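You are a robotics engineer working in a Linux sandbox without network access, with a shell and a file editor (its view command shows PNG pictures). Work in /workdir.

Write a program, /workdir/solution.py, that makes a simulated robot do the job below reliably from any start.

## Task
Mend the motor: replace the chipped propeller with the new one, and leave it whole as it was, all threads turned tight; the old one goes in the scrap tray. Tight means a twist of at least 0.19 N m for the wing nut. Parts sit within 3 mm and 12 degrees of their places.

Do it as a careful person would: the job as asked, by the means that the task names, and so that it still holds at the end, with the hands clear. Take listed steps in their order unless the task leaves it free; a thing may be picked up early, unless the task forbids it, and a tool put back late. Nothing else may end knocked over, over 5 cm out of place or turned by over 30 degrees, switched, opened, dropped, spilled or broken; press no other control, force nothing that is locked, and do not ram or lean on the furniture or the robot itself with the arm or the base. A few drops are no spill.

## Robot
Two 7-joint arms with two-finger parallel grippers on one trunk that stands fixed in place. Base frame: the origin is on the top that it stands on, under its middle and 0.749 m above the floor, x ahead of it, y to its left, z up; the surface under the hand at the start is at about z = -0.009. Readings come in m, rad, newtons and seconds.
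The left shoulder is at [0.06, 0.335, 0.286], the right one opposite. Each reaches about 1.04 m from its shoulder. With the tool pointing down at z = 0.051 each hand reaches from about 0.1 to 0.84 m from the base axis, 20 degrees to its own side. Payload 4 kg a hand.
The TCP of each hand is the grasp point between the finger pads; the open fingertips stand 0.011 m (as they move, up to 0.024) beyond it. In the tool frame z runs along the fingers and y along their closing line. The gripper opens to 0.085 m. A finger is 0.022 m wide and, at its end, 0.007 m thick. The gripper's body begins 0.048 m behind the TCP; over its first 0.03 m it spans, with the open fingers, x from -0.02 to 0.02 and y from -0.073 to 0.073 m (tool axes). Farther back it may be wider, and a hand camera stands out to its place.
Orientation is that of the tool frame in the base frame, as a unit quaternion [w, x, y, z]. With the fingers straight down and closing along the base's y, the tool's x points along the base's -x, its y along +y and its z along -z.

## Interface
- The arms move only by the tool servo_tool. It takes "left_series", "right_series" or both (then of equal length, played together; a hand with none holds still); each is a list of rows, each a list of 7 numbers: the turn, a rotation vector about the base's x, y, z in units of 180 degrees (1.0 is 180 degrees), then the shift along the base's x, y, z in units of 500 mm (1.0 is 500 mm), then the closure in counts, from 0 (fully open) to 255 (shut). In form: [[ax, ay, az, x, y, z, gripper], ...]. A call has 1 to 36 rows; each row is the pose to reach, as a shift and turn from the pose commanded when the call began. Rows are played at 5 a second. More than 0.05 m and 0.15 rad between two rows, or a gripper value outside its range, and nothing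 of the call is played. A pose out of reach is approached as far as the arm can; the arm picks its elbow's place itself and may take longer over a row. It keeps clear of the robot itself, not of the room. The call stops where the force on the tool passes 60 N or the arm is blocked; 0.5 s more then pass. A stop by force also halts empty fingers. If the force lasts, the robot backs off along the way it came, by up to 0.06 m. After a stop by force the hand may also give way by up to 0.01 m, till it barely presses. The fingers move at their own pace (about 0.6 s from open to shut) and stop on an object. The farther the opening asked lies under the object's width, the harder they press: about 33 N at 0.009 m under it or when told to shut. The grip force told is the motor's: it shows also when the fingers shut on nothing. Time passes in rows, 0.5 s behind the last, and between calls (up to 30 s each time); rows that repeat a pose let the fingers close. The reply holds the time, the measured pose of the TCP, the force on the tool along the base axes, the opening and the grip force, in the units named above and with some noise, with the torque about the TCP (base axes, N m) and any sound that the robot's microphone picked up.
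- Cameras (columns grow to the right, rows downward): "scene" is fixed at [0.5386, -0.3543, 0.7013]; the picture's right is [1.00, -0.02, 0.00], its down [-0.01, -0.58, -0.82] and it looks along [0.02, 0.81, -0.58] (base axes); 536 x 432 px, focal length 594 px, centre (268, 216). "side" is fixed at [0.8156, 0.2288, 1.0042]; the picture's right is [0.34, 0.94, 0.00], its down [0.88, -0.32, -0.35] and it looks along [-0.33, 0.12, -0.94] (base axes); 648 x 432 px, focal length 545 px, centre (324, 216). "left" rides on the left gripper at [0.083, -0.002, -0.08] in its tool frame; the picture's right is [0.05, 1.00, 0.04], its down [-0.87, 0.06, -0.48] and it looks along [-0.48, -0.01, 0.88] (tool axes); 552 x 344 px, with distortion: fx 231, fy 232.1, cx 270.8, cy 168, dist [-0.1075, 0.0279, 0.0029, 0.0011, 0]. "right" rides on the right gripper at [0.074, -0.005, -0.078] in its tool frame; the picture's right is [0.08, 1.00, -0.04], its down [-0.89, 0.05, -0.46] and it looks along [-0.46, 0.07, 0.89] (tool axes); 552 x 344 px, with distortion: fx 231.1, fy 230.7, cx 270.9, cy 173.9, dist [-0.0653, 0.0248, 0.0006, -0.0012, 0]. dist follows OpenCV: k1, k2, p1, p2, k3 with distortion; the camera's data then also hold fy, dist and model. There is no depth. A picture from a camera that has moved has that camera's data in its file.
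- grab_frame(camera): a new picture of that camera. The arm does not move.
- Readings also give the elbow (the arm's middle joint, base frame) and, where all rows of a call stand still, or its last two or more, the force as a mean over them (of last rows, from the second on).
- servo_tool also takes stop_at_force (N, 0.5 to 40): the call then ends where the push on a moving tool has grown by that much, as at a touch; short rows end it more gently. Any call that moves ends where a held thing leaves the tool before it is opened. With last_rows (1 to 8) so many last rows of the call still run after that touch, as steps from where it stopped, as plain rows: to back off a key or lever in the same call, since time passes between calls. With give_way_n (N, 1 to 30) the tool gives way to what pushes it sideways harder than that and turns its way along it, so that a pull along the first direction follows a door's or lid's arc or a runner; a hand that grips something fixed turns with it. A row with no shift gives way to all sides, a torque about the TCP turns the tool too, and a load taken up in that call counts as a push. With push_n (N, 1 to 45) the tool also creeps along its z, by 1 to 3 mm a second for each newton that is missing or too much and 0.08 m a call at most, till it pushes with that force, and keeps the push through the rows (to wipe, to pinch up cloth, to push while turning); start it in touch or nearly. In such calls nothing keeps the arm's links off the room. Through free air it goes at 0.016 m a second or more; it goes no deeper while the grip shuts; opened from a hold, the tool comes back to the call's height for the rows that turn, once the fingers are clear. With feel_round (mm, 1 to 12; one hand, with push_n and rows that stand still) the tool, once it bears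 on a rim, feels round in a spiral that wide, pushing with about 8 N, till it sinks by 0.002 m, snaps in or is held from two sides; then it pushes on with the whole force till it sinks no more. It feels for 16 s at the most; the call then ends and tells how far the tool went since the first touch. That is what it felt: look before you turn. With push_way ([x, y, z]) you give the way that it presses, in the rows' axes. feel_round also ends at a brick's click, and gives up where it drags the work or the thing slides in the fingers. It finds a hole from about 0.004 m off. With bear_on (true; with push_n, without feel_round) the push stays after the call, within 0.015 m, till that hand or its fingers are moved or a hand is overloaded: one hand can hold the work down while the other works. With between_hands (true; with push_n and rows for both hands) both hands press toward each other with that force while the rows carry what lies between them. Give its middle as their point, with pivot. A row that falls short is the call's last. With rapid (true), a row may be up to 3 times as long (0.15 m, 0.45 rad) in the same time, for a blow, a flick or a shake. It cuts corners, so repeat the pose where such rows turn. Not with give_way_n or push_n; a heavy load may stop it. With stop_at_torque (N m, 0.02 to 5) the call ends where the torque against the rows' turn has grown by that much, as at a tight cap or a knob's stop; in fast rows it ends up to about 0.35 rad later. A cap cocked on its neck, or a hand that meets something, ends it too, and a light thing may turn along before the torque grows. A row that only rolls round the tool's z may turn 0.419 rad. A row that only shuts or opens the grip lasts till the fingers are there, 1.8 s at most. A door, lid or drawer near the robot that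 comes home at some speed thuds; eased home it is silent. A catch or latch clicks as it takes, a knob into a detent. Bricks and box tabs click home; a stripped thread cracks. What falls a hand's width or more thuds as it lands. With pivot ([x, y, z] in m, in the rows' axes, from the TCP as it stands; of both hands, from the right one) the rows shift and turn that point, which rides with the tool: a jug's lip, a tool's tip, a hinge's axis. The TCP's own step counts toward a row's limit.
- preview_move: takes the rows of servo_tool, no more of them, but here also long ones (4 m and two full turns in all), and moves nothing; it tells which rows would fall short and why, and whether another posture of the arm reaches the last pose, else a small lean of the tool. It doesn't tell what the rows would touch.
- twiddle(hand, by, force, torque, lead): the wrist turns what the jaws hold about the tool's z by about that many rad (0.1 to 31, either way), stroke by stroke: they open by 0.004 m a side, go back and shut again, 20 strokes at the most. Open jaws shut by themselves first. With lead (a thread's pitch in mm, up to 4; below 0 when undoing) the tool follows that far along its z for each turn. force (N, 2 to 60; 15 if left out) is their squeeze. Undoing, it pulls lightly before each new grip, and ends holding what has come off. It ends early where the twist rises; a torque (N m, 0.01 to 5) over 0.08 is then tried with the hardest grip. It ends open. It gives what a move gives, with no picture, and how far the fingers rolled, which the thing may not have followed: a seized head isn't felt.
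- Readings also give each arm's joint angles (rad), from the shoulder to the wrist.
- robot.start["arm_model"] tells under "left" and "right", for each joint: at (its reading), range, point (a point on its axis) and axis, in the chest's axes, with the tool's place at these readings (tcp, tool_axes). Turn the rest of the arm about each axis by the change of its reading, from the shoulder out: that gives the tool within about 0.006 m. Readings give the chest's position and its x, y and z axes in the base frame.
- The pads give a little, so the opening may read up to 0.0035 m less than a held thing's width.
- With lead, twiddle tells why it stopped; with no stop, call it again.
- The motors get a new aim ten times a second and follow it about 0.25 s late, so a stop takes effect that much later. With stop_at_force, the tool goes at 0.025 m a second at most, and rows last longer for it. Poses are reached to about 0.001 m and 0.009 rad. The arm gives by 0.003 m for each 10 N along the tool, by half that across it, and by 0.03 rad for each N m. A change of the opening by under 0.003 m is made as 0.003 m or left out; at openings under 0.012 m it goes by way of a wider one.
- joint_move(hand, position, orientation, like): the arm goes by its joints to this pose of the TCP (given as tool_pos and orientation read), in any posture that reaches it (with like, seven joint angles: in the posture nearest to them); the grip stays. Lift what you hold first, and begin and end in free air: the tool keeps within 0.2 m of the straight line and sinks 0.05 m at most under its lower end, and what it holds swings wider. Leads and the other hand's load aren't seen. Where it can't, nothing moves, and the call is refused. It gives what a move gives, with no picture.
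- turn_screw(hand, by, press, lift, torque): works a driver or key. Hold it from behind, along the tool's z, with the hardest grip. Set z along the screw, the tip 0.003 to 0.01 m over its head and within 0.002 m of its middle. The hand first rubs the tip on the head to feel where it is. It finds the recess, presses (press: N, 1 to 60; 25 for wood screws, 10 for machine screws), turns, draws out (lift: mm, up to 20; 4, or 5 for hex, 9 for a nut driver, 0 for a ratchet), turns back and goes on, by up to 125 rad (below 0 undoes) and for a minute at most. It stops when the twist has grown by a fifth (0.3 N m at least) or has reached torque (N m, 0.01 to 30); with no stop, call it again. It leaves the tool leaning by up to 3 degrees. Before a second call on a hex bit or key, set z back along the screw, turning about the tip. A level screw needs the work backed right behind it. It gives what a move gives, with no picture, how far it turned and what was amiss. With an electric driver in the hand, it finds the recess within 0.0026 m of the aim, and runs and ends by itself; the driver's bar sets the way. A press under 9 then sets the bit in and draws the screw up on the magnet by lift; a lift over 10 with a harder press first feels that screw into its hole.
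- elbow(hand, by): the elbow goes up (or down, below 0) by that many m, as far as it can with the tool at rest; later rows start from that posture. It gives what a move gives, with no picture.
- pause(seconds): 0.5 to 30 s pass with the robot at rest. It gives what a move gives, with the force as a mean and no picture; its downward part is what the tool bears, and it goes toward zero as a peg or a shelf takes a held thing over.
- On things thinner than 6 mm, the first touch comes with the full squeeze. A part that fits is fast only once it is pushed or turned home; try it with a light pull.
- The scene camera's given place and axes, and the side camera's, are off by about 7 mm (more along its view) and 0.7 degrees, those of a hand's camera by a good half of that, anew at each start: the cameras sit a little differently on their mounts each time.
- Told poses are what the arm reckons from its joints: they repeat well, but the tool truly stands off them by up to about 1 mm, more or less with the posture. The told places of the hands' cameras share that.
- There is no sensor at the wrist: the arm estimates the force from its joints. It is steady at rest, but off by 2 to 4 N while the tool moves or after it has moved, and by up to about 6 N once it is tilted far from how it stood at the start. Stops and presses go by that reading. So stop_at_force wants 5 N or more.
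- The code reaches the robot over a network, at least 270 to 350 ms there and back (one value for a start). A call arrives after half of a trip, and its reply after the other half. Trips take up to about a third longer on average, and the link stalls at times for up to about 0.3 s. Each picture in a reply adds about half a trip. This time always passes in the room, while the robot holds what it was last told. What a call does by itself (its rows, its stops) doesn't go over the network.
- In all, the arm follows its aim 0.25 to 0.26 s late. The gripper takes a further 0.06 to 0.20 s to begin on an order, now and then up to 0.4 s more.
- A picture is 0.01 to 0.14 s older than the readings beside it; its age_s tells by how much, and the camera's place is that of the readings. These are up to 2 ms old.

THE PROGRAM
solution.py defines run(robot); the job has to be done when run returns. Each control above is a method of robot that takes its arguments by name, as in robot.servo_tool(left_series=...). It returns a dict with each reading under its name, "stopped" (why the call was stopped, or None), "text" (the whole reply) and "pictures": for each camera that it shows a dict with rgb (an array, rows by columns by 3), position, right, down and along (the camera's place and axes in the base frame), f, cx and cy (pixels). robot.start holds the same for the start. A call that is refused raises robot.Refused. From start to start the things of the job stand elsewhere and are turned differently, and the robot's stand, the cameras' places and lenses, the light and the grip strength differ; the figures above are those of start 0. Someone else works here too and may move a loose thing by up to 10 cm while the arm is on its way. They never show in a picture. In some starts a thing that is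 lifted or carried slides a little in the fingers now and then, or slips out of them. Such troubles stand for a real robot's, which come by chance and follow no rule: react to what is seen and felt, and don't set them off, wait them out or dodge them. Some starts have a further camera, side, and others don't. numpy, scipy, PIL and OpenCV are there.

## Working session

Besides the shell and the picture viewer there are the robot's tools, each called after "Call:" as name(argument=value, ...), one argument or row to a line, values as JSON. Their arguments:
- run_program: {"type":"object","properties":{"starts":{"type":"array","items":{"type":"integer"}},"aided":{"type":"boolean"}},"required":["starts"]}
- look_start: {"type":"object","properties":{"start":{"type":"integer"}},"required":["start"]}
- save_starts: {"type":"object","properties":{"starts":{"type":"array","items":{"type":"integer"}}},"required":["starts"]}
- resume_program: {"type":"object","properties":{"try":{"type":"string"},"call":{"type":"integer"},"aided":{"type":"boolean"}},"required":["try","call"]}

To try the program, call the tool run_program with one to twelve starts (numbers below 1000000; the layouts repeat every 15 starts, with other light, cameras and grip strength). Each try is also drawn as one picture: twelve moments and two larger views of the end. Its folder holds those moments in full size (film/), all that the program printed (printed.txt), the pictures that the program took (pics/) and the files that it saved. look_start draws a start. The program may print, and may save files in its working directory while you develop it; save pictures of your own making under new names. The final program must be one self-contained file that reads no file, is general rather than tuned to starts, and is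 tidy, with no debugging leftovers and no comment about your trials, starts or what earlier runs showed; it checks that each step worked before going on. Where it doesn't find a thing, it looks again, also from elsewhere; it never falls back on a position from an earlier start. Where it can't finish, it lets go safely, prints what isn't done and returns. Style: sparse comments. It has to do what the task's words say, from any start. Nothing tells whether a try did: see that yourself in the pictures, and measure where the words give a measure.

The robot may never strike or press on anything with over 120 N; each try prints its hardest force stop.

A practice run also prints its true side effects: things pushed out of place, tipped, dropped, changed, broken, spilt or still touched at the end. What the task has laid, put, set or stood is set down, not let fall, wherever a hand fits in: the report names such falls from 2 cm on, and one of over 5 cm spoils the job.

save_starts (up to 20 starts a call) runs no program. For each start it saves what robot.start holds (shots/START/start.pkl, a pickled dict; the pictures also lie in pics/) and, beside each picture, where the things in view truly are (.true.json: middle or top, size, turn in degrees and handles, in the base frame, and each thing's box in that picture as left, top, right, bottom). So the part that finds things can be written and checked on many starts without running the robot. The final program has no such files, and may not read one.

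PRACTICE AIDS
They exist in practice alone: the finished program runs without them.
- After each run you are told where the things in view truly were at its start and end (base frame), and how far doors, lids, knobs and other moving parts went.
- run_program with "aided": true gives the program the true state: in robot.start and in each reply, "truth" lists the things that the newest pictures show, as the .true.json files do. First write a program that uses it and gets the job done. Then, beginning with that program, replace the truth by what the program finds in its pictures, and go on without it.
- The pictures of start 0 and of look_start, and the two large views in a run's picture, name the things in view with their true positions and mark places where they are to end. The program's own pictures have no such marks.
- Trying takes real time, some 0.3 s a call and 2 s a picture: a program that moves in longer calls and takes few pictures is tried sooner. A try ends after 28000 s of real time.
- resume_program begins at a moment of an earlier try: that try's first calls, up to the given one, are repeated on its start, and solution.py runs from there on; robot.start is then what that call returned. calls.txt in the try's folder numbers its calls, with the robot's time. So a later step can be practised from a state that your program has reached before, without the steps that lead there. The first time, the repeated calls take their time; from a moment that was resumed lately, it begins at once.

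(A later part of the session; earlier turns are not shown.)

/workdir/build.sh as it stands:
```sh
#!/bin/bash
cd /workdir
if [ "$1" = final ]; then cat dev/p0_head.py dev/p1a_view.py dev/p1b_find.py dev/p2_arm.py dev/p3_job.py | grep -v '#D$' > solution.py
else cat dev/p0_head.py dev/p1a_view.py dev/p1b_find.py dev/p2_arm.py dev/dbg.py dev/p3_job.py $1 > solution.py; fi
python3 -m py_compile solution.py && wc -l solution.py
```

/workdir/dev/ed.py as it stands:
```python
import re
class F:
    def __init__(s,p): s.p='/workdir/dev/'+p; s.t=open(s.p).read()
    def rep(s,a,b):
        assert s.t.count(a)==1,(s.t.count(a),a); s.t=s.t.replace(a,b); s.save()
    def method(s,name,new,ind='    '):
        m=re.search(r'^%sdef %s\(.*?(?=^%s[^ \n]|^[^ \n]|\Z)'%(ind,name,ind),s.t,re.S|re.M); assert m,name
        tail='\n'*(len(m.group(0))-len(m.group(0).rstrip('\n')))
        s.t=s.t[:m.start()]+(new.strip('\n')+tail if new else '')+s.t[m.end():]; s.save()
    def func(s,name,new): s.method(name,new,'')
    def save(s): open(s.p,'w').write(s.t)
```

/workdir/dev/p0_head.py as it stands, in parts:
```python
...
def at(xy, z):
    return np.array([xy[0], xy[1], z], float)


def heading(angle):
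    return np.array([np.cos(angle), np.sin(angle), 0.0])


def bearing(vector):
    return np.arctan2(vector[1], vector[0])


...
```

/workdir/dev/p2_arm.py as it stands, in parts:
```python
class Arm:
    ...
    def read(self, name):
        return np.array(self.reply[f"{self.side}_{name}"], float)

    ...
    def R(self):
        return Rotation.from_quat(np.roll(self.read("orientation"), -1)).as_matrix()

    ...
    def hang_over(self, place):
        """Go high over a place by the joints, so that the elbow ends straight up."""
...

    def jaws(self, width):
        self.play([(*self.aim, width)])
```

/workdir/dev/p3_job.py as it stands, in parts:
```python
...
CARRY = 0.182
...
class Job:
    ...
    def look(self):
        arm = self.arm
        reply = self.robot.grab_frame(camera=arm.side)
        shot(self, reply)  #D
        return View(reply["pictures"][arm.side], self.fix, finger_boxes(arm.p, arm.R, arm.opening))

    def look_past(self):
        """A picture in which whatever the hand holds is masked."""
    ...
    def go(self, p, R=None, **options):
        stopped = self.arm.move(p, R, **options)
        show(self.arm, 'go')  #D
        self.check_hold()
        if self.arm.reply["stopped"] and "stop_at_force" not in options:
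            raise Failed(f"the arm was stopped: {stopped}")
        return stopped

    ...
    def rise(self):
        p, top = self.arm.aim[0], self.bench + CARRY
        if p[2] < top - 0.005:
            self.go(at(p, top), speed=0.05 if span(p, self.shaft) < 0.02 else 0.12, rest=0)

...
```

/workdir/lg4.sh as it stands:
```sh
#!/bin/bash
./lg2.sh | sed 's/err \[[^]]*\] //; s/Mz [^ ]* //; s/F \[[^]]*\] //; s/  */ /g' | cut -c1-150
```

```bash
cd /workdir && for s in 347 351 356; do echo "== $s"; tail -n 30 runs/047_start$s/log.txt | cut -c1-200; done
```

```text
== 347
part_in wing nut #74 [0.6253 0.4669 0.0025] yaw 25.1 tilt 0.0 score 0.72 ERR [ 0.3 -0.1  0.5] yaw 0.1 tilt 0
part_in wing nut #74 [ 0.6244  0.4683 -0.0045] yaw 20.8 tilt 169.6 score 0.55 ERR [-0.6  1.3 -6.5] yaw -4.2 tilt 0
   go t=661.5 p [0.6247 0.4661 0.1811] err [0. 0. 0.] yaw 156.2 roll -0.65 lean [0.1 0.1] F [-0.1 -1.1  0.2] Mz 0.1 open 0.0564  ['left hand out of reach, approached as far as the arm can: row 22 (row
again wing nut #75 [0.6253 0.4671 0.0025] yaw 25.3 tilt 0.0 score 0.79 ERR [0.3 0.1 0.5] yaw 0.3 tilt 0
   reach t=663.0 p [0.6242 0.467  0.1803] err [0. 0. 0.] yaw 156.3 roll -0.65 lean [-0.   0.2] F [ 0.7  0.2 -1.2] Mz 0.16 open 0.0564  ['left hand out of reach, approached as far as the arm can: row 1
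   BLOCKED at 168.9
   go t=664.5 p [0.6223 0.4648 0.208 ] err [0. 0. 0.] yaw 156.3 roll -0.65 lean [-0.   0.2] F [-2.3  0.6 -0.5] Mz -0.06 open 0.0564  ['left hand out of reach, approached as far as the arm can: row 3 (
part_in wing nut #78 [0.6253 0.467  0.0025] yaw 25.3 tilt 0.0 score 0.73 ERR [ 0.3 -0.   0.5] yaw 0.3 tilt 0
part_in wing nut #78 [ 0.624   0.4687 -0.0043] yaw 23.9 tilt 166.3 score 0.53 ERR [-1.   1.7 -6.3] yaw -1.1 tilt 0
   go t=689.5 p [0.625  0.4672 0.1815] err [0. 0. 0.] yaw 156.3 roll -0.65 lean [-0.2  0.4] F [ 0.4  0.5 -0.4] Mz 0.04 open 0.0564  ['left hand out of reach, approached as far as the arm can: row 22 (
again wing nut #79 [0.6254 0.4668 0.0025] yaw 25.4 tilt 0.0 score 0.80 ERR [ 0.4 -0.2  0.5] yaw 0.4 tilt 0
   reach t=691.0 p [0.6244 0.4684 0.1808] err [0. 0. 0.] yaw 156.5 roll -0.65 lean [-0.2  0.3] F [-0.3 -1.9 -0.5] Mz 0.01 open 0.0564  ['left hand out of reach, approached as far as the arm can: row 1
   BLOCKED at 169.3
   go t=692.4 p [0.6225 0.4667 0.2078] err [0. 0. 0.] yaw 156.5 roll -0.65 lean [-0.2  0.4] F [-0.7  0.6 -1.8] Mz -0.1 open 0.0564  ['left hand out of reach, approached as far as the arm can: row 3 (r
part_in wing nut #82 [0.6253 0.4669 0.0025] yaw 25.3 tilt 0.0 score 0.74 ERR [ 0.3 -0.1  0.5] yaw 0.3 tilt 0
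part_in wing nut #82 [ 0.6231  0.4685 -0.0055] yaw 26.3 tilt 162.5 score 0.51 ERR [-1.9  1.5 -7.5] yaw 1.3 tilt 0
   go t=717.0 p [0.6251 0.4665 0.181 ] err [0. 0. 0.] yaw 156.2 roll -0.65 lean [-0.2  0.2] F [-2.1 -0.9 -1.3] Mz 0.05 open 0.0564  ['left hand out of reach, approached as far as the arm can: row 22 (
again wing nut #83 [0.6249 0.4671 0.0025] yaw 25.1 tilt 0.0 score 0.79 ERR [-0.1  0.1  0.5] yaw 0.1 tilt 0
   reach t=718.5 p [0.6243 0.4676 0.1804] err [0. 0. 0.] yaw 156.3 roll -0.65 lean [-0.2  0.1] F [-0.6 -0.5 -0.9] Mz 0.05 open 0.0564  ['left hand out of reach, approached as far as the arm can: row 1
   BLOCKED at 168.9
   go t=719.9 p [0.6229 0.4655 0.2077] err [0. 0. 0.] yaw 156.8 roll -0.64 lean [-0.2  0.3] F [-0.2  1.6 -1.1] Mz -0.08 open 0.0564  ['left hand out of reach, approached as far as the arm can: row 3 (
part_in wing nut #86 [0.6253 0.4668 0.0025] yaw 25.4 tilt 0.0 score 0.73 ERR [ 0.3 -0.2  0.5] yaw 0.4 tilt 0
part_in wing nut #86 [ 0.6234  0.4686 -0.0047] yaw 27.0 tilt 163.4 score 0.53 ERR [-1.6  1.6 -6.7] yaw 2.0 tilt 0
   go t=745.2 p [0.6258 0.4676 0.182 ] err [0. 0. 0.] yaw 156.6 roll -0.65 lean [-0.2 -0. ] F [-0.7 -1.1  1.7] Mz 0.05 open 0.0564  ['left hand out of reach, approached as far as the arm can: row 22 (
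again wing nut #87 [0.625  0.4671 0.0025] yaw 25.0 tilt 0.0 score 0.78 ERR [0.  0.1 0.5] yaw -0.0 tilt 0
   reach t=746.7 p [0.6249 0.4681 0.1812] err [0. 0. 0.] yaw 156.7 roll -0.65 lean [-0.3 -0.1] F [-0.7 -1.   0. ] Mz 0.0 open 0.0564  ['left hand out of reach, approached as far as the arm can: row 1 
   BLOCKED at 169.6
   go t=748.1 p [0.6231 0.4659 0.2079] err [0. 0. 0.] yaw 156.7 roll -0.64 lean [-0.3 -0.1] F [-1.7 -0.6 -1.3] Mz -0.01 open 0.0564  ['left hand out of reach, approached as far as the arm can: row 3 (
part_in wing nut #90 [0.6253 0.4668 0.0025] yaw 25.4 tilt 0.0 score 0.73 ERR [ 0.3 -0.2  0.5] yaw 0.4 tilt 0
part_in wing nut #90 [ 0.6242  0.4682 -0.004 ] yaw 21.3 tilt 168.0 score 0.55 ERR [-0.8  1.2 -6. ] yaw -3.7 tilt 0
== 351
again wing nut #29 [ 0.334  -0.4517  0.0126] yaw -4.0 tilt 73.0 score 0.52 ERR [-1.   5.3  3.6] yaw 3.0 tilt 90
   reach t=305.1 p [ 0.3331 -0.4423  0.0265] err [-0.4  0.  -0. ] yaw -87.1 roll 2.02 lean [ -0.3 -34.1] F [-0.4 -0.6 -1.8] Mz -0.04 open 0.0685  
again wing nut #30 [ 0.3349 -0.4453  0.0158] yaw 35.2 tilt 95.0 score 0.32 ERR [-0.1 11.7  6.8] yaw 42.2 tilt 90
STATE drop305 t=305.1 [-2.424 -0.89  -2.339  2.421  0.     0.065  1.499]
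   go t=308.3 p [ 0.3323 -0.4426  0.1817] err [-1.2 -0.3  0.4] yaw -86.9 roll 2.02 lean [  0.1 -33.9] F [ 0.3 -1.1 -2.2] Mz -0.23 open 0.0685  
part_in wing nut #33 [ 0.5325 -0.4628  0.0147] yaw 43.3 tilt 30.8 score 0.36 ERR [197.5  -5.8   5.7] yaw 50.3 tilt 90
part_in wing nut #33 [ 0.3334 -0.4566  0.0113] yaw -4.6 tilt 89.5 score 0.59 ERR [-1.6  0.4  2.3] yaw 2.4 tilt 90
== take wing nut
   go t=346.6 p [ 0.3387 -0.383   0.1814] err [-0.3 -0.   0.1] yaw -94.4 roll 1.68 lean [ -0.  -35.5] F [-0.1  0.1 -2. ] Mz -0.08 open 0.0685  
again wing nut #34 [ 0.3346 -0.4591  0.0123] yaw -7.7 tilt 75.7 score 0.70 ERR [-0.4 -2.1  3.3] yaw -0.7 tilt 90
   reach t=349.6 p [ 0.3353 -0.4172  0.0709] err [-0.6  0.  -0.3] yaw -91.5 roll 1.85 lean [ -0.  -35.6] F [ 0.5 -0.7 -1. ] Mz -0.08 open 0.0685  
again wing nut #35 [ 0.3341 -0.45    0.0126] yaw -3.5 tilt 72.9 score 0.49 ERR [-0.9  7.   3.6] yaw 3.5 tilt 90
   reach t=353.4 p [ 0.3328 -0.44    0.0269] err [-0.7  0.   0.2] yaw -86.1 roll 2.02 lean [ -0.1 -35.5] F [-0.5 -0.2 -1.4] Mz 0.18 open 0.0685  
again wing nut #36 [ 0.3351 -0.4564  0.0101] yaw -5.5 tilt 90.0 score 0.69 ERR [0.1 0.6 1.1] yaw 1.5 tilt 90
   eased t=357.0 p [ 0.3357 -0.4464  0.024 ] err [-0.3  0.  -0.2] yaw -95.2 roll 1.88 lean [ -0.  -35.6] F [ 0.8 -0.9 -1.5] Mz -0.3 open 0.0443  
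   closed t=358.9 p [ 0.3356 -0.4463  0.0241] err [-0.4  0.1 -0.1] yaw -95.2 roll 1.88 lean [ -0.  -35.6] F [ 0.7 -1.  -1.2] Mz -0.3 open 0.0433  
   go t=360.7 p [ 0.3386 -0.4147  0.0689] err [ 0.1 -0.3  0.1] yaw -94.9 roll 1.78 lean [ -0.1 -35.4] F [-0.3 -1.1 -1.8] Mz -0.19 open 0.0433  
   go t=363.0 p [ 0.3388 -0.4151  0.1817] err [ 0.3 -0.7  0.4] yaw -94.9 roll 1.78 lean [ -0.1 -35.4] F [ 0.9 -0.4 -3. ] Mz -0.26 open 0.0433  
   go t=364.6 p [ 0.3383 -0.4173  0.1811] err [0. 0. 0.] yaw -106.9 roll 1.58 lean [ -0.1 -29.5] F [-0.8  0.4 -1.1] Mz -0.06 open 0.0 stopped in row 4 (right hand): the held thing left the tool; the c
   DROPPED t=364.6 p [ 0.3383 -0.4173  0.1811] err [0. 0. 0.] yaw -106.9 roll 1.58 lean [ -0.1 -29.5] F [-0.8  0.4 -1.1] Mz -0.06 open 0.0 stopped in row 4 (right hand): the held thing left the tool; 
STATE drop366 t=366.4 [-2.201 -0.508 -2.012  2.11   0.068  0.878  1.384]
part_in wing nut #39 [ 0.5423 -0.4807  0.0011] yaw 35.9 tilt 27.3 score 0.49 ERR [442.3 -93.7  -7.9] yaw 78.9 tilt 90
part_in wing nut #39 [ 0.0993 -0.3869  0.0103] yaw 137.1 tilt 89.1 score 0.66 ERR [-0.7  0.1  1.3] yaw 0.1 tilt 90
== take wing nut
   go t=398.2 p [ 0.174  -0.4007  0.2188] err [0. 0. 0.] yaw 44.7 roll -1.81 lean [0.2 1.1] F [ 0.6  0.7 -1. ] Mz -0.19 open 0.068  ["right hand out of reach, approached as far as the arm can: row 3 (
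   go t=400.1 p [ 0.242  -0.4432  0.2185] err [ 0.  -0.3 -0.3] yaw 44.7 roll -1.81 lean [0.2 1.1] F [-0.4  1.4 -0.6] Mz -0.23 open 0.068  
   go t=403.6 p [ 0.1752 -0.4496  0.2083] err [0. 0. 0.] yaw 102.9 roll -0.54 lean [-0.1 17.5] F [ 0.5 -1.2 -1. ] Mz -0.15 open 0.068  ['right hand out of reach, approached as far as the arm can: row 
   go t=405.4 p [ 0.2308 -0.5073  0.2082] err [ 0.1 -0.1 -0.1] yaw 102.7 roll -0.54 lean [-0.  17.5] F [-0.6  0.  -0.9] Mz -0.12 open 0.068  
   go t=408.0 p [ 0.2057 -0.5023  0.206 ] err [0. 0. 0.] yaw 118.0 roll -0.21 lean [ 0.2 21.4] F [-0.9 -0.2 -2. ] Mz -0.08 open 0.068  ['right hand out of reach, approached as far as the arm can: row 
   go t=409.9 p [ 0.258  -0.5632  0.2058] err [ 0.6  0.2 -0.2] yaw 117.9 roll -0.21 lean [ 0.  21.7] F [-0.2 -0.6 -0.8] Mz 0.02 open 0.068  
== 356
   turned t=197.6 p [ 0.2307 -0.3726  0.1459] err [ 0.1 -0.5 -0.9] yaw -103.9 roll 1.57 lean [-1.4 -0.1] F [-0.8 -0.2  0.8] Mz 0.13 open 0.044  
   go t=199.1 p [ 0.2307 -0.3726  0.146 ] err [ 0.1 -0.5 -3.4] yaw -104.0 roll 1.57 lean [-1.5 -0. ] F [ 0.5 -0.9 -9.1] Mz 0.12 open 0.044  
   pulled 0.1
   go t=200.1 p [ 0.2307 -0.3726  0.1459] err [ 0.1 -0.5  0. ] yaw -104.0 roll 1.57 lean [-1.6  0.1] F [-2.1 -0.6  2.8] Mz 0.14 open 0.044  
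nut wing nut #18 [ 0.2301 -0.3723  0.1295] yaw 166.7 tilt 0.0 score 0.74 ERR [ 0.1 -0.3 -0.5] yaw 0.7 tilt 0
   height 7.7 seen 7.4
   closed t=208.1 p [ 0.2308 -0.3721  0.1462] err [ 0.2  0.  -0.5] yaw 76.7 roll -1.56 lean [ 2.3 -0.2] F [-0.7 -1.1  0.1] Mz 0.24 open 0.0444  
   turned t=212.3 p [ 0.2304 -0.3725  0.1466] err [-0.2 -0.4 -0.8] yaw -103.9 roll 1.57 lean [-1.3 -0.2] F [-3.7  1.8 -0.2] Mz 0.04 open 0.044  
   go t=213.8 p [ 0.2307 -0.3726  0.1464] err [ 0.1 -0.5 -3.7] yaw -104.1 roll 1.57 lean [-1.7 -0.1] F [ 0.8  0.5 -8.4] Mz 0.11 open 0.044  
   pulled -0.2
   go t=214.9 p [ 0.2308 -0.3726  0.1464] err [ 0.2 -0.5 -0.2] yaw -104.1 roll 1.57 lean [-2.  -0.1] F [-2.7 -0.2  7.1] Mz 0.06 open 0.0444  
nut wing nut #19 [ 0.2299 -0.3723  0.1302] yaw 166.3 tilt 0.0 score 0.74 ERR [-0.1 -0.3 -0.8] yaw 0.3 tilt 0
   height 8.3 seen 8.1
   closed t=224.8 p [ 0.2307 -0.3721  0.1481] err [0.1 0.  0.8] yaw 76.4 roll -1.57 lean [2.2 0. ] F [ 0.7 -0.6 -0.7] Mz 0.14 open 0.0444  
   turned t=229.1 p [ 0.2309 -0.3723  0.1489] err [ 0.3 -0.2  0.8] yaw -103.6 roll 1.57 lean [-2.2 -0.2] F [ 0.4 -3.6 -0.7] Mz 0.15 open 0.044  
   go t=230.7 p [ 0.2308 -0.3721  0.1529] err [0.2 0.  0.5] yaw -104.1 roll 1.57 lean [-2.4 -0. ] F [-0.5 -0.9  0.8] Mz 0.11 open 0.044  
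   pulled 4.0
   go t=232.9 p [ 0.2304 -0.3717  0.181 ] err [-0.2  0.4  0.4] yaw -104.0 roll 1.57 lean [-2.4 -0.1] F [-1.   0.4  0. ] Mz 0.02 open 0.044  
== put wing nut
   go t=235.5 p [ 0.3522 -0.24    0.1806] err [-0.   0.6 -0. ] yaw -90.2 roll 1.27 lean [-0.   0.2] F [ 1.1 -1.5 -0.8] Mz 0.14 open 0.044  
   go t=237.6 p [ 0.3522 -0.2395  0.1272] err [0.  0.5 0.3] yaw -89.8 roll 1.27 lean [ 13.  -12.4] F [-1.3 -0.6  2. ] Mz 0.24 open 0.044  
   DROPPED t=241.7 p [ 0.3523 -0.2395  0.1269] err [ 0.1  0.5 -0. ] yaw -89.9 roll 1.27 lean [ 13.3 -12.1] F [ 0.5 -1.   1.3] Mz 0.11 open 0.0  
STATE drop243 t=243.3 [0.716 0.264 0.134 2.344 0.557 0.527 0.501]
   go t=245.2 p [ 0.3519 -0.2396  0.1806] err [-0.3  0.4 -0. ] yaw -89.9 roll 1.27 lean [ 13.2 -12.1] F [-0.7 -0.6 -0.8] Mz 0.08 open 0.0603  
part_in wing nut #22 [ 0.4071 -0.4118  0.0091] yaw 151.4 tilt 0.0 score 0.47 ERR [1.1 0.2 0.1] yaw -13.6 tilt 180
part_in wing nut #22 [ 0.4071 -0.4129  0.0065] yaw -9.1 tilt 64.3 score 0.49 ERR [ 1.1 -0.9 -2.5] yaw 5.9 tilt 180
part_in wing nut #25 [ 0.4067 -0.4118  0.0091] yaw 156.5 tilt 0.0 score 0.51 ERR [0.7 0.2 0.1] yaw -8.5 tilt 180
part_in wing nut #25 [ 0.4067 -0.4111  0.0091] yaw 165.6 tilt 180.0 score 0.60 ERR [0.7 0.9 0.1] yaw 0.6 tilt 180
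== take wing nut
   go t=309.4 p [ 0.3863 -0.494   0.2157] err [0. 0. 0.] yaw -90.8 roll 2.02 lean [ 0.6 47.3] F [ 0.8 -0.3  0.6] Mz 0.49 open 0.0685 stopped in row 15 (right hand): the arm was blocked (forearm on som
```

```bash
cd /workdir && grep -n "out of reach" runs/047_start347/log.txt | head -3 | cut -c1-900; grep -n STATE runs/047_start347/log.txt; echo; tail -n 1 runs/047_start356/log.txt | cut -c1-900; cat runs/047_start356/printed.txt | tail; tail -5 runs/047_start356/calls.txt | cut -c1-300
```

```text
126:   go t=324.0 p [0.4552 0.294  0.1676] err [0. 0. 0.] yaw -150.0 roll 0.62 lean [ 0.  62.9] F [ 0.6 -0.5  0.6] Mz 0.12 open 0.044  ['left hand out of reach, approached as far as the arm can: row 2 (row 2: joint 4, 6, 7 at its end (1 is at the shoulder); short by 0.016 m and 0.0 rad)']
129:   go t=325.9 p [0.4568 0.2943 0.1595] err [0. 0. 0.] yaw -150.3 roll 0.61 lean [-0.4 62.4] F [0.5 0.1 0.9] Mz 0.11 open 0.044  ['left hand out of reach, approached as far as the arm can: row 2 (row 2: joint 4, 6, 7 at its end (1 is at the shoulder); short by 0.011 m and 0.017 rad)']
130:   go t=327.7 p [0.458  0.2952 0.1508] err [0. 0. 0.] yaw -150.7 roll 0.60 lean [-0.5 62.1] F [ 0.7 -0.4 -0.8] Mz 0.21 open 0.044  ['left hand out of reach, approached as far as the arm can: row 5 (row 5: joint 4, 6, 7 at its end (1 is at the shoulder); short by 0.004 m and 0.017 rad)']
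14:STATE toss_wing nut t=50.5 [-0.127  0.433  0.262  1.785 -0.131  0.942 -0.798]
73:STATE drop172 t=172.2 [ 0.813  0.648  1.206  1.836 -0.668  1.14   0.265]
109:STATE drop261 t=261.4 [ 0.723  0.567  1.098  1.925 -0.641  1.051  0.667]
183:STATE drop463 t=463.6 [-0.778  0.862 -1.279  1.658 -2.285 -1.293  2.978]
219:STATE drop548 t=548.9 [-0.188  1.002 -1.129  2.044 -1.524 -1.723  1.955]

   go t=309.4 p [ 0.3863 -0.494   0.2157] err [0. 0. 0.] yaw -90.8 roll 2.02 lean [ 0.6 47.3] F [ 0.8 -0.3  0.6] Mz 0.49 open 0.0685 stopped in row 15 (right hand): the arm was blocked (forearm on something outside); the commanded pose is now the measured one ['the right forearm leant on something, up to 31 N', 'stops so far: 1']
The wing nut is not where it should be; looking for it.
END the arm was stopped: stopped in row 15 (right hand): the arm was blocked (forearm on something outside); the commanded pose is now the measured one
121 287.6 s servo_tool
122 287.9 s grab_frame
123 305.2 s servo_tool
124 309.4 s servo_tool
125 310.9 s servo_tool
```

```bash
cd /workdir && sed -n 109,232p runs/047_start347/log.txt | sed 's/err \[[^]]*\] //; s/Mz [^ ]* //; s/F \[[^]]*\] //; s/  */ /g; s/left hand out of reach, approached as far as the arm can//' | grep -v "^part_in\|^again" | cut -c1-260
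```

```text
STATE drop261 t=261.4 [ 0.723 0.567 1.098 1.925 -0.641 1.051 0.667]
 go t=262.8 p [0.4554 0.3236 0.1743] yaw 179.9 roll 0.02 lean [2.9 0. ] open 0.0597 
== take wing nut
 go t=294.2 p [0.5865 0.3336 0.1742] yaw -172.7 roll 0.12 lean [ -0.1 -27. ] open 0.0683 
 reach t=297.1 p [0.5616 0.33 0.0664] yaw -172.8 roll 0.12 lean [ 0. -27.1] open 0.0683 
 reach t=300.7 p [0.5368 0.3266 0.0175] yaw -172.8 roll 0.13 lean [ -0.1 -27.1] open 0.0683 
 eased t=306.5 p [0.5369 0.3272 0.0174] yaw -173.6 roll 0.12 lean [ 0. -27.] open 0.044 
 closed t=307.7 p [0.537 0.3272 0.0176] yaw -173.6 roll 0.12 lean [ 0. -27.] open 0.044 
 go t=309.5 p [0.5613 0.33 0.0665] yaw -173.6 roll 0.11 lean [ 0. -27.] open 0.044 
 go t=311.7 p [0.5619 0.3304 0.1744] yaw -173.6 roll 0.11 lean [ -0.1 -27. ] open 0.044 
 go t=321.6 p [0.4539 0.2938 0.1735] yaw -150.0 roll 0.62 lean [ 0. 62.9] open 0.044 
spot [ 0.467 0.302 -0.008] clear 0.0632455532033676 valid 0.5950413223140496 0.0
 go t=324.0 p [0.4552 0.294 0.1676] yaw -150.0 roll 0.62 lean [ 0. 62.9] open 0.044 [': row 2 (row 2: joint 4, 6, 7 at its end (1 is at the shoulder); short by 0.016 m and 0.0 rad)']
regard wing nut #34 [0.4684 0.3019 0.1565] yaw 120.0 tilt 90.1 score 0.81 ERR [-0.6 -0.1 0.5] yaw -0.0 tilt 89
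 shift [-2.9 -0.3 1.8] turn [-0.1 -0. 0. ] 
 go t=325.9 p [0.4568 0.2943 0.1595] yaw -150.3 roll 0.61 lean [-0.4 62.4] open 0.044 [': row 2 (row 2: joint 4, 6, 7 at its end (1 is at the shoulder); short by 0.011 m and 0.017 rad)']
 go t=327.7 p [0.458 0.2952 0.1508] yaw -150.7 roll 0.60 lean [-0.5 62.1] open 0.044 [': row 5 (row 5: joint 4, 6, 7 at its end (1 is at the shoulder); short by 0.004 m and 0.017 rad)']
 go t=329.1 p [0.4581 0.295 0.1751] yaw -150.5 roll 0.60 lean [-0.5 62.1] open 0.044 
 go t=330.5 p [0.4611 0.2947 0.175 ] yaw -152.1 roll 0.58 lean [-0.9 61.9] open 0.044 [': row 2 (row 2: joint 4, 6 at its end (1 is at the shoulder); short by 0.005 m and 0.122 rad)']
 go t=332.4 p [0.5413 0.287 0.1749] yaw -152.1 roll 0.58 lean [-0.9 61.9] open 0.044 
 go t=333.9 p [0.5436 0.2927 0.1749] yaw -169.6 roll 0.26 lean [-1. 62.] open 0.044 [': row 4 (row 4: joint 4 at its end (1 is at the shoulder); short by 0.002 m and 0.105 rad)']
 go t=335.8 p [0.6238 0.2879 0.1748] yaw -169.4 roll 0.26 lean [-0.9 62. ] open 0.044 
 go t=340.9 p [0.5647 0.3406 0.1739] yaw 60.4 roll -2.11 lean [ 0.4 63.3] open 0.044 
spot [ 0.557 0.327 -0.008] clear 0.0608276253029822 valid 0.5785123966942148 0.0
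 go t=343.9 p [0.5645 0.3403 0.049 ] yaw 60.0 roll -2.11 lean [ 0.4 63.1] open 0.044 
regard wing nut #36 [0.5567 0.3268 0.0378] yaw -30.3 tilt 89.9 score 0.81 ERR [ 0.7 -0.2 -0.2] yaw -0.3 tilt 89
 shift [-0. 0.2 0.2] turn [-0. -0. 0.] 
 go t=345.8 p [0.5647 0.3406 0.0439] yaw 60.0 roll -2.11 lean [ 0.4 63.1] open 0.044 
 go t=349.8 p [0.565 0.3411 0.0132] yaw 60.0 roll -2.11 lean [ 0.4 63.1] open 0.044 stopped in row 16 (left hand): the force on the tool changed by as much as was asked; the commanded pose now lies on the row's lin 
 go t=353.7 p [0.5647 0.3407 0.1743] yaw 60.0 roll -2.11 lean [ 0.4 63.1] open 0.06 
 go t=358.0 p [0.5198 0.2625 0.1749] yaw 60.3 roll 4.34 lean [ -0.2 -35.7] open 0.068 
 reach t=366.1 p [0.5344 0.2803 0.0967] yaw -178.0 roll -6.14 lean [ -0.3 -36.1] open 0.068 [': row 32 (row 32: joint 5, 7 at its end (1 is at the shoulder); short by 0.004 m and 0.175 rad)']
 BLOCKED at 84.7
 go t=377.3 p [0.5668 0.2802 0.1413] yaw -178.0 roll 0.13 lean [ -0.1 -35.9] open 0.068 
 go t=379.1 p [0.5667 0.2812 0.1744] yaw -178.0 roll 0.13 lean [ -0.1 -35.8] open 0.068 
 go t=405.1 p [0.5217 0.2586 0.1745] yaw 59.8 roll -1.95 lean [ -0.1 -36.7] open 0.0559 
 reach t=408.1 p [0.5389 0.2892 0.0611] yaw 59.3 roll -2.02 lean [ 0. -36.6] open 0.0559 
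 reach t=411.8 p [0.5557 0.3153 0.0171] yaw 59.8 roll -2.07 lean [ 0.1 -36.8] open 0.0559 
 eased t=413.9 p [0.5549 0.3159 0.0174] yaw 59.8 roll -2.07 lean [ 0. -36.7] open 0.044 
 closed t=415.6 p [0.5548 0.3158 0.0175] yaw 59.8 roll -2.07 lean [ 0. -36.7] open 0.0432 
 go t=417.4 p [0.5382 0.2867 0.0613] yaw 59.8 roll -2.01 lean [ 0. -36.7] open 0.0432 
 go t=419.6 p [0.5383 0.2871 0.175 ] yaw 59.8 roll -2.01 lean [ 0. -36.7] open 0.0432 
 go t=427.2 p [0.5447 0.3188 0.1743] yaw -150.0 roll 0.55 lean [ 0.1 53.9] open 0.0432 
spot [ 0.557 0.327 -0.008] clear 0.0608276253029822 valid 0.5454545454545454 0.0
 go t=430.3 p [0.5451 0.3193 0.0481] yaw -150.0 roll 0.55 lean [-0.1 53.8] open 0.0432 
regard wing nut #45 [0.5577 0.3268 0.0386] yaw 100.2 tilt 0.2 score 0.75 ERR [-0.3 -0.2 1.6] yaw 0.2 tilt 1
 shift [ 1. -0.1 -0.1] turn [-16. 0. 11.7] 
 go t=432.8 p [0.5474 0.3148 0.0422] yaw -130.2 roll 0.90 lean [-0.2 54. ] open 0.0432 
 go t=436.5 p [0.5478 0.3146 0.0133] yaw -130.3 roll 0.90 lean [-0.1 54.1] open 0.0432 stopped in row 14 (left hand): the force on the tool changed by as much as was asked; the commanded pose now lies on the row's lin 
 go t=440.3 p [0.5474 0.3155 0.1742] yaw -130.3 roll 0.90 lean [-0.1 53.9] open 0.06 
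 go t=443.8 p [0.5569 0.3259 0.1742] yaw -149.9 roll 0.53 lean [-0. -0.1] open 0.068 
 reach t=446.7 p [0.5588 0.3266 0.0745] yaw -150.8 roll 0.52 lean [-0.1 -0.2] open 0.068 
 reach t=450.6 p [0.5588 0.3261 0.0193] yaw -151.3 roll 0.51 lean [-0.1 -0.2] open 0.068 
 eased t=453.9 p [0.5581 0.3271 0.0197] yaw -151.3 roll 0.51 lean [-0.1 -0.2] open 0.044 
 closed t=455.1 p [0.5581 0.3271 0.0199] yaw -151.3 roll 0.51 lean [-0.1 -0.2] open 0.044 
 go t=456.9 p [0.5579 0.3269 0.075 ] yaw -151.3 roll 0.51 lean [ 0.1 -0.1] open 0.044 
== put wing nut
 go t=459.1 p [0.5579 0.3278 0.1742] yaw -151.3 roll 0.51 lean [-0.1 -0.2] open 0.044 
 go t=461.6 p [0.5142 0.3674 0.174 ] yaw 151.0 roll -0.59 lean [0.1 0.3] open 0.0228 stopped in row 10 (left hand): the held thing left the tool; the commanded pose is now the measured one ['heard: thud']
 DROPPED t=461.6 p [0.5142 0.3674 0.174 ] yaw 151.0 roll -0.59 lean [0.1 0.3] open 0.0228 stopped in row 10 (left hand): the held thing left the tool; the commanded pose is now the measured one ['heard: thud']
STATE drop463 t=463.6 [-0.778 0.862 -1.279 1.658 -2.285 -1.293 2.978]
== take wing nut
 go t=486.3 p [0.5134 0.344 0.1744] yaw -107.8 roll 1.23 lean [-0. 9.] open 0.0337 
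 reach t=489.2 p [0.5158 0.3513 0.0742] yaw -108.3 roll 1.20 lean [-0.1 9. ] open 0.0337 
 reach t=492.9 p [0.5182 0.3596 0.0199] yaw -107.7 roll 1.20 lean [-0.3 9. ] open 0.0337 
 eased t=496.2 p [0.5189 0.3603 0.0193] yaw -107.7 roll 1.19 lean [-0.3 9. ] open 0.0219 
 closed t=497.4 p [0.5189 0.3603 0.0194] yaw -107.7 roll 1.19 lean [-0.3 9. ] open 0.0219 
 go t=499.2 p [0.5167 0.3525 0.0745] yaw -107.7 roll 1.21 lean [-0.3 9. ] open 0.0219 
 go t=501.4 p [0.5169 0.3527 0.1742] yaw -107.9 roll 1.21 lean [-0. 8.9] open 0.0219 
 go t=505.4 p [0.5554 0.3278 0.1742] yaw 150.1 roll -0.52 lean [0.1 9. ] open 0.0219 
spot [ 0.557 0.327 -0.008] clear 0.0608276253029822 valid 1.0 0.0
 go t=508.3 p [0.555 0.3275 0.0548] yaw 150.2 roll -0.52 lean [-0. 9.] open 0.0219 
regard wing nut #56 [0.5572 0.3265 0.0391] yaw -34.3 tilt 0.0 score 0.66 ERR [ 1.2 -0.5 1.1] yaw 0.7 tilt 0
 shift [-0.1 -0.2 -1.1] turn [-0.7 0. 4.5] 
 go t=510.2 p [0.5551 0.3274 0.0484] yaw 154.7 roll -0.44 lean [-0. 8.9] open 0.0219 
 go t=514.3 p [0.5552 0.3276 0.019 ] yaw 154.6 roll -0.44 lean [-0. 8.9] open 0.0219 stopped in row 16 (left hand): the force on the tool changed by as much as was asked; the commanded pose now lies on the row's lin 
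 go t=518.1 p [0.5555 0.3282 0.1744] yaw 154.7 roll -0.44 lean [-0. 9.] open 0.0376 
 go t=522.0 p [0.5571 0.3269 0.1743] yaw -119.8 roll 1.05 lean [0.2 0.1] open 0.0677 
 reach t=524.9 p [0.5576 0.3267 0.0745] yaw -120.8 roll 1.04 lean [0. 0.] open 0.0677 
 reach t=528.7 p [0.5578 0.3268 0.0196] yaw -120.8 roll 1.04 lean [0. 0.] open 0.0677 
 eased t=531.4 p [0.5578 0.3268 0.0196] yaw -120.8 roll 1.04 lean [0. 0.] open 0.044 
 closed t=532.6 p [0.5578 0.3268 0.0197] yaw -120.8 roll 1.04 lean [0. 0.] open 0.044 
 go t=534.4 p [0.5584 0.3275 0.0747] yaw -120.8 roll 1.04 lean [0. 0.] open 0.044 
== put wing nut
 go t=536.7 p [0.5574 0.3269 0.1744] yaw -120.8 roll 1.04 lean [0. 0.] open 0.044 
 go t=540.5 p [0.5292 0.3335 0.1736] yaw 150.3 roll -0.53 lean [0.1 0. ] open 0.044 
 go t=543.3 p [0.5297 0.3338 0.1434] yaw 150.2 roll -0.53 lean [-49.2 4.9] open 0.044 
 DROPPED t=547.3 p [0.5296 0.3338 0.143 ] yaw 150.2 roll -0.53 lean [-49.2 4.9] open 0.0 
STATE drop548 t=548.9 [-0.188 1.002 -1.129 2.044 -1.524 -1.723 1.955]
 go t=550.5 p [0.5296 0.3336 0.1739] yaw 150.2 roll -0.53 lean [-49.1 4.9] open 0.0597 
== take wing nut
 go t=578.0 p [0.6239 0.4671 0.1817] yaw 156.3 roll -0.65 lean [-0.2 -0. ] open 0.0683 [': row 21 (row 21: joint 6, 7 at its end (1 is at the shoulder); short by 0.002 m and 0.175 rad)']
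 reach t=579.5 p [0.6239 0.4675 0.1813] yaw 156.3 roll -0.65 lean [-0.4 0. ] open 0.0683 [': row 1 (row 1: joint 6, 7 at its end (1 is at the shoulder); short by 0.004 m and 0.035 rad)']
 BLOCKED at 172.6
 go t=580.9 p [0.6213 0.4659 0.2084] yaw 156.3 roll -0.65 lean [-0.2 -0. ] open 0.0683 [': row 3 (row 3: joint 6, 7 at its end (1 is at the shoulder); short by 0.01 m and 0.0 rad)']
 go t=605.7 p [0.6247 0.4662 0.1816] yaw 156.1 roll -0.65 lean [-0.2 0.2] open 0.0564 [': row 22 (row 22: joint 6, 7 at its end (1 is at the shoulder); short by 0.002 m and 0.157 rad)']
```

```bash
cd /workdir/dev && cat > _e.py <<'EOF'
from ed import F
F('p2_arm.py').rep('''    def jaws(self, width):''', '''    def unwind(self):
        """Bring the joints back to their usual posture after the hand has leant far."""
        if self.R[2, 2] > -0.85 or self.read("joint angles")[5] < 0:
            self.hang_over(self.shoulder + 0.4 * heading(bearing(self.p - self.shoulder)))

    def jaws(self, width):''')
F('p3_job.py').rep('''        arm = self.arm
        self.rise()
        for _ in range(3):
            self.go(at(p, self.bench + CARRY), R, width=width, speed=0.15)''', '''        arm = self.arm
        self.rise()
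        if not self.held:
            arm.unwind()
        for _ in range(3):
            self.go(at(p, self.bench + CARRY), R, width=width, speed=0.15)''')
EOF
python3 _e.py; cd ..; cat dev/x7.py; cat dev/x5.py; ./build.sh dev/x7.py; grep -h "STATE" runs/036_start30[0-9]/log.txt runs/036_start31[01]/log.txt | sed 's/.*\[//; s/\]//' | awk '{print $6}' | sort -n | head -5
```

```text
def run(robot):
    rng=np.random.default_rng(int(abs(robot.start['left_tool_pos'][0]*1e4+robot.start['right_tool_pos'][2]*1e7)))
    job=Job(robot); job.survey(); part=job.nut
    def toss(part):
        _,goal=job.easiest(job.bench_goals(part),job.grip)
        p,R=hand_pose(goal,job.grip); job.go_over(p+at(rng.normal(0,0.02,2),0),R)
        job.go(job.arm.p-rng.uniform(0,0.08)*UP,turn(at(rng.normal(0,0.35,2),0))@R)
        job.arm.jaws(part.width+0.004); job.arm.jaws(part.width+0.01); job.arm.jaws(0); job.check_hold()
    try: job.transfer(part,toss)
    except Failed as e: print('END',e)
    job.withdraw()
_run=run
def run(robot):
    rng=np.random.default_rng(int(abs(robot.start['left_tool_pos'][0]*1e4+robot.start['right_tool_pos'][2]*1e7)))
    S=dict(left=None,job=None)
    play=Arm.play; transfer=Job.transfer
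    def my_transfer(self,part,*a):
        S['job']=self; S['left']=rng.uniform(0.05,0.25) if self.is_mounted(part) else rng.uniform(0.12,0.16+span(part.pose.p,self.shaft)*0.9)
        return transfer(self,part,*a)
    def my_play(self,poses,**o):
        job=S['job']
        if job and job.held and S['left'] is not None and self is job.arm and not (job.held is job.nut and span(self.p,job.shaft)<0.01 and poses[-1][0][2]<job.bench+0.16):
            last=self.aim[0]
            for k,row in enumerate(poses):
                S['left']-=np.linalg.norm(row[0]-last); last=row[0]
                if S['left']<0:
                    S['left']=None
                    play(self,poses[:k+1],**o); play(self,[(*self.aim,job.held.width+0.004)]); play(self,[(*self.aim,0)])
                    print('FORCED',job.held.name,'%.0f s, %.0f mm from shaft, %.0f up'%(self.reply['time'],1e3*span(self.p,job.shaft),1e3*(self.p[2]-job.bench)))
                    return None
        return play(self,poses,**o)
    Arm.play=my_play; Job.transfer=my_transfer
    _run(robot)
1494 solution.py
0.487
0.695
0.81
0.815
0.82
```

Call:
run_program(
  starts=[347,362,363,364],
  aided=true,
)

```text
start 347: the program ran to its end; ended at 860 s after 373 calls; force stops 0; side effects: tp nut on the floor; picture: runs/048_start347/film.png
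truly, at the start (base frame, m): new propeller middle [0.257, 0.358, 0.008], turned 137.0 degrees; zinc anode washer middle [0.467, 0.462, 0.1], turned 50.0 degrees; wing nut middle [0.467, 0.462, 0.118], turned -19.0 degrees; chipped propeller middle [0.467, 0.462, 0.078], turned 50.0 degrees; scrap tray top [0.575, 0.6, -0.005], turned 31.0 degrees; leaflet middle [0.225, 0.701, 0.124], turned 56.0 degrees
truly, at the end (base frame, m): new propeller middle [0.257, 0.358, 0.008], turned 137.0 degrees; zinc anode washer middle [0.467, 0.462, 0.1], turned 50.0 degrees; wing nut middle [0.706, 0.051, -0.738], turned -25.0 degrees; chipped propeller middle [0.467, 0.462, 0.078], turned 50.0 degrees; scrap tray top [0.575, 0.6, -0.005], turned 31.0 degrees
The wing nut is not where it should be; looking for it.
The wing nut is not where it should be; looking for it.
The wing nut is not where it should be; looking for it.
The wing nut is not where it should be; looking for it.
The wing nut is not where it should be; looking for it.
END the wing nut is nowhere in sight

start 362: the program ran to its end; ended at 523 s after 233 calls; force stops 0; side effects: none; picture: runs/048_start362/film.png
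truly, at the start (base frame, m): new propeller middle [0.257, 0.358, 0.008], turned 137.0 degrees; zinc anode washer middle [0.467, 0.462, 0.1], turned 50.0 degrees; wing nut middle [0.467, 0.462, 0.118], turned -19.0 degrees; chipped propeller middle [0.467, 0.462, 0.078], turned 50.0 degrees; scrap tray top [0.575, 0.6, -0.005], turned 31.0 degrees; scrap tray middle [0.575, 0.6, 0.002], turned 31.0 degrees; leaflet middle [0.225, 0.701, 0.124], turned 56.0 degrees
truly, at the end (base frame, m): new propeller middle [0.257, 0.358, 0.008], turned 137.0 degrees; zinc anode washer middle [0.467, 0.462, 0.1], turned 50.0 degrees; wing nut middle [0.642, 0.378, 0.002], turned 168.0 degrees; chipped propeller middle [0.467, 0.462, 0.078], turned 50.0 degrees; scrap tray top [0.575, 0.6, -0.005], turned 31.0 degrees; scrap tray middle [0.575, 0.6, 0.002], turned 31.0 degrees
The wing nut is not where it should be; looking for it.
The wing nut is not where it should be; looking for it.
The wing nut is not where it should be; looking for it.
END the arm cannot reach

start 363: the program ran to its end; ended at 529 s after 239 calls; force stops 0; side effects: tp nut on the floor; picture: runs/048_start363/film.png
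truly, at the start (base frame, m): new propeller middle [0.281, 0.29, 0.011], turned -41.0 degrees; zinc anode washer middle [0.5, 0.37, 0.103], turned 44.0 degrees; wing nut middle [0.5, 0.37, 0.118], turned 44.0 degrees; chipped propeller middle [0.5, 0.37, 0.081], turned 44.0 degrees; scrap tray top [0.621, 0.512, -0.002], turned 33.0 degrees; leaflet middle [0.36, 0.656, 0.127], turned 31.0 degrees; yellow plug middle [0.066, 0.166, 0.002], turned 86.0 degrees; scrap tray middle [0.621, 0.512, 0.005], turned 33.0 degrees
truly, at the end (base frame, m): new propeller middle [0.241, 0.278, 0.011], turned -46.0 degrees; zinc anode washer middle [0.5, 0.37, 0.103], turned 44.0 degrees; wing nut middle [0.897, -0.072, -0.735], turned -143.0 degrees; chipped propeller middle [0.5, 0.37, 0.081], turned 44.0 degrees; scrap tray top [0.621, 0.512, -0.002], turned 33.0 degrees
The wing nut is not where it should be; looking for it.
The wing nut is not where it should be; looking for it.
END the wing nut is nowhere in sight

start 364: the program ran to its end; ended at 247 s after 120 calls; force stops 0; side effects: none; picture: runs/048_start364/film.png
truly, at the start (base frame, m): new propeller middle [0.478, 0.155, 0.01], turned -42.0 degrees; zinc anode washer middle [0.531, 0.378, 0.101], turned 43.0 degrees; wing nut middle [0.531, 0.378, 0.117], turned -139.0 degrees; chipped propeller middle [0.531, 0.378, 0.08], turned 43.0 degrees; scrap tray top [0.667, 0.496, -0.004], turned 50.0 degrees; leaflet middle [0.368, 0.677, 0.126], turned 45.0 degrees; scrap tray middle [0.667, 0.496, 0.004], turned 50.0 degrees
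truly, at the end (base frame, m): new propeller middle [0.478, 0.155, 0.01], turned -42.0 degrees; zinc anode washer middle [0.531, 0.378, 0.101], turned 43.0 degrees; wing nut middle [0.628, 0.13, 0.003], turned 150.0 degrees; chipped propeller middle [0.531, 0.378, 0.08], turned 43.0 degrees; scrap tray top [0.667, 0.496, -0.004], turned 50.0 degrees; scrap tray middle [0.667, 0.496, 0.004], turned 50.0 degrees
The wing nut is not where it should be; looking for it.
END the arm cannot reach
```

```bash
cd /workdir && f() { sed 's/err \[[^]]*\] //; s/Mz [^ ]* //; s/F \[[^]]*\] //; s/  */ /g; s/\(left\|right\) hand out of reach, approached as far as the arm can//' | cut -c1-230; }; for s in 362 364; do echo "== $s"; tail -n 22 runs/048_start$s/log.txt | f; done
```

```text
== 362
again wing nut #43 [0.5585 0.327 0.0025] yaw 122.9 tilt 0.0 score 0.57 ERR [0.5 0. 0.5] yaw -12.1 tilt 0
 reach t=464.5 p [0.5585 0.3267 0.0189] yaw -147.2 roll 0.58 lean [ 0.1 -0.1] open 0.0675 
again wing nut #44 [0.5582 0.3271 0.0025] yaw 135.6 tilt 0.0 score 0.85 ERR [0.2 0.1 0.5] yaw 0.6 tilt 0
 eased t=468.5 p [0.5582 0.3273 0.0199] yaw -134.6 roll 0.80 lean [ 0.2 -0.2] open 0.0441 
 closed t=470.0 p [0.5583 0.3273 0.02 ] yaw -134.6 roll 0.80 lean [ 0.2 -0.2] open 0.0441 
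 go t=471.8 p [0.5585 0.328 0.0761] yaw -134.6 roll 0.80 lean [ 0.1 -0. ] open 0.0441 
== put wing nut
 go t=474.1 p [0.558 0.3276 0.1747] yaw -134.6 roll 0.80 lean [ 0.2 -0.2] open 0.0441 
 go t=475.9 p [0.5289 0.315 0.1747] yaw -150.0 roll 0.56 lean [0. 0.] open 0.0441 
 go t=478.1 p [0.5286 0.3152 0.1492] yaw -150.0 roll 0.56 lean [10.2 16.2] open 0.0441 
 DROPPED t=483.2 p [0.5286 0.3152 0.1489] yaw -150.0 roll 0.56 lean [10.2 16.2] open 0.0 
STATE drop484 t=484.8 [ 0.066 0.384 0.049 2.028 -0.058 0.398 -0.497]
 go t=486.5 p [0.5287 0.3151 0.1754] yaw -150.0 roll 0.56 lean [10.2 16.2] open 0.0603 
part_in wing nut #47 [0.6425 0.379 0.0004] yaw -10.4 tilt 58.5 score 0.55 ERR [ 0.5 1. -1.6] yaw 1.6 tilt 90
part_in wing nut #47 [0.6423 0.379 0.0031] yaw -11.3 tilt 88.4 score 0.76 ERR [0.3 1. 1.1] yaw 0.7 tilt 90
== take wing nut
 go t=515.9 p [0.6492 0.4226 0.1901] yaw 172.5 roll -0.29 lean [ -0. -21.1] open 0.0684 [': row 19 (row 19: joint 6 at its end (1 is at the shoulder); short by 0.003 m and 0.105 rad)']
 go t=517.0 p [0.6507 0.4228 0.1898] yaw 172.4 roll -0.29 lean [ -0. -20.9] open 0.0684 [': row 1 (row 1: joint 6 at its end (1 is at the shoulder); short by 0.006 m and 0.0 rad)']
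 go t=518.2 p [0.6493 0.4234 0.1888] yaw 174.2 roll -0.26 lean [ -0.1 -20.9] open 0.0684 [': row 2 (row 2: joint 6 at its end (1 is at the shoulder); short by 0.003 m and 0.087 rad)']
 go t=519.3 p [0.6511 0.4238 0.1886] yaw 174.2 roll -0.26 lean [ -0.1 -20.8] open 0.0684 [': row 1 (row 1: joint 6 at its end (1 is at the shoulder); short by 0.006 m and 0.0 rad)']
 go t=520.6 p [0.6501 0.4243 0.1877] yaw 176.3 roll -0.22 lean [ -0.5 -20.8] open 0.0684 [': row 2 (row 2: joint 6 at its end (1 is at the shoulder); short by 0.002 m and 0.087 rad)']
 go t=521.7 p [0.6514 0.4246 0.1867] yaw 176.3 roll -0.22 lean [ -0.5 -20.8] open 0.0684 [': row 1 (row 1: joint 6 at its end (1 is at the shoulder); short by 0.01 m and 0.0 rad)']
== 364
nut wing nut #18 [0.5318 0.3773 0.1255] yaw -173.7 tilt 0.0 score 0.78 ERR [ 0.8 -0.7 -0.5] yaw 0.3 tilt 0
 height 8.7 seen 8.9
 closed t=192.2 p [0.5316 0.3772 0.1425] yaw 96.5 roll -1.56 lean [0.2 0.1] open 0.0439 
 turned t=195.2 p [0.5317 0.3783 0.1442] yaw -83.8 roll 1.57 lean [0.3 0.2] open 0.0439 
 go t=196.9 p [0.532 0.3767 0.1482] yaw -84.4 roll 1.57 lean [ 0.1 -0.1] open 0.0439 
 pulled 4.0
 go t=199.1 p [0.5312 0.3769 0.1755] yaw -84.4 roll 1.57 lean [ 0.1 -0.1] open 0.0439 
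== put wing nut
 go t=202.3 p [0.6431 0.2452 0.1745] yaw -149.9 roll 0.67 lean [0. 0.1] open 0.0439 
 go t=204.1 p [0.6427 0.245 0.1026] yaw -150.1 roll 0.67 lean [13.5 -4.7] open 0.0439 
 DROPPED t=208.3 p [0.6427 0.2448 0.1029] yaw -150.1 roll 0.67 lean [13.5 -4.7] open 0.0 
STATE drop209 t=209.9 [ 0.302 0.857 0.543 1.353 -0.74 1.107 -0.077]
 go t=212.0 p [0.6426 0.2449 0.1752] yaw -150.1 roll 0.67 lean [13.4 -4.6] open 0.0601 
part_in wing nut #21 [0.6267 0.1266 0.0063] yaw 154.4 tilt 18.1 score 0.39 ERR [-1.3 -3.4 3.3] yaw 4.4 tilt 90
part_in wing nut #21 [0.6278 0.1293 0.004 ] yaw 149.8 tilt 91.8 score 0.69 ERR [-0.2 -0.7 1. ] yaw -0.2 tilt 90
== take wing nut
 go t=240.2 p [0.6452 0.1632 0.1915] yaw 152.3 roll -0.20 lean [ -0.1 -18.3] open 0.068 [': row 17 (row 17: joint 6 at its end (1 is at the shoulder); short by 0.003 m and 0.122 rad)']
 go t=241.2 p [0.6468 0.1627 0.1915] yaw 152.3 roll -0.20 lean [ -0.1 -18.3] open 0.068 [': row 1 (row 1: joint 6 at its end (1 is at the shoulder); short by 0.006 m and 0.0 rad)']
 go t=242.4 p [0.6458 0.1639 0.1898] yaw 154.7 roll -0.17 lean [ -0.1 -18.3] open 0.068 [': row 2 (row 2: joint 6 at its end (1 is at the shoulder); short by 0.002 m and 0.07 rad)']
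 go t=243.4 p [0.6478 0.163 0.1902] yaw 154.6 roll -0.17 lean [ -0.1 -17.7] open 0.068 [': row 1 (row 1: joint 6 at its end (1 is at the shoulder); short by 0.006 m and 0.0 rad)']
 go t=244.6 p [0.6462 0.1649 0.1893] yaw 156.6 roll -0.13 lean [ -0.2 -17.9] open 0.068 [': row 2 (row 2: joint 6 at its end (1 is at the shoulder); short by 0.002 m and 0.087 rad)']
 go t=245.7 p [0.6482 0.1643 0.1887] yaw 156.6 roll -0.13 lean [ -0.2 -17.9] open 0.068 [': row 1 (row 1: joint 6 at its end (1 is at the shoulder); short by 0.006 m and 0.0 rad)']
```

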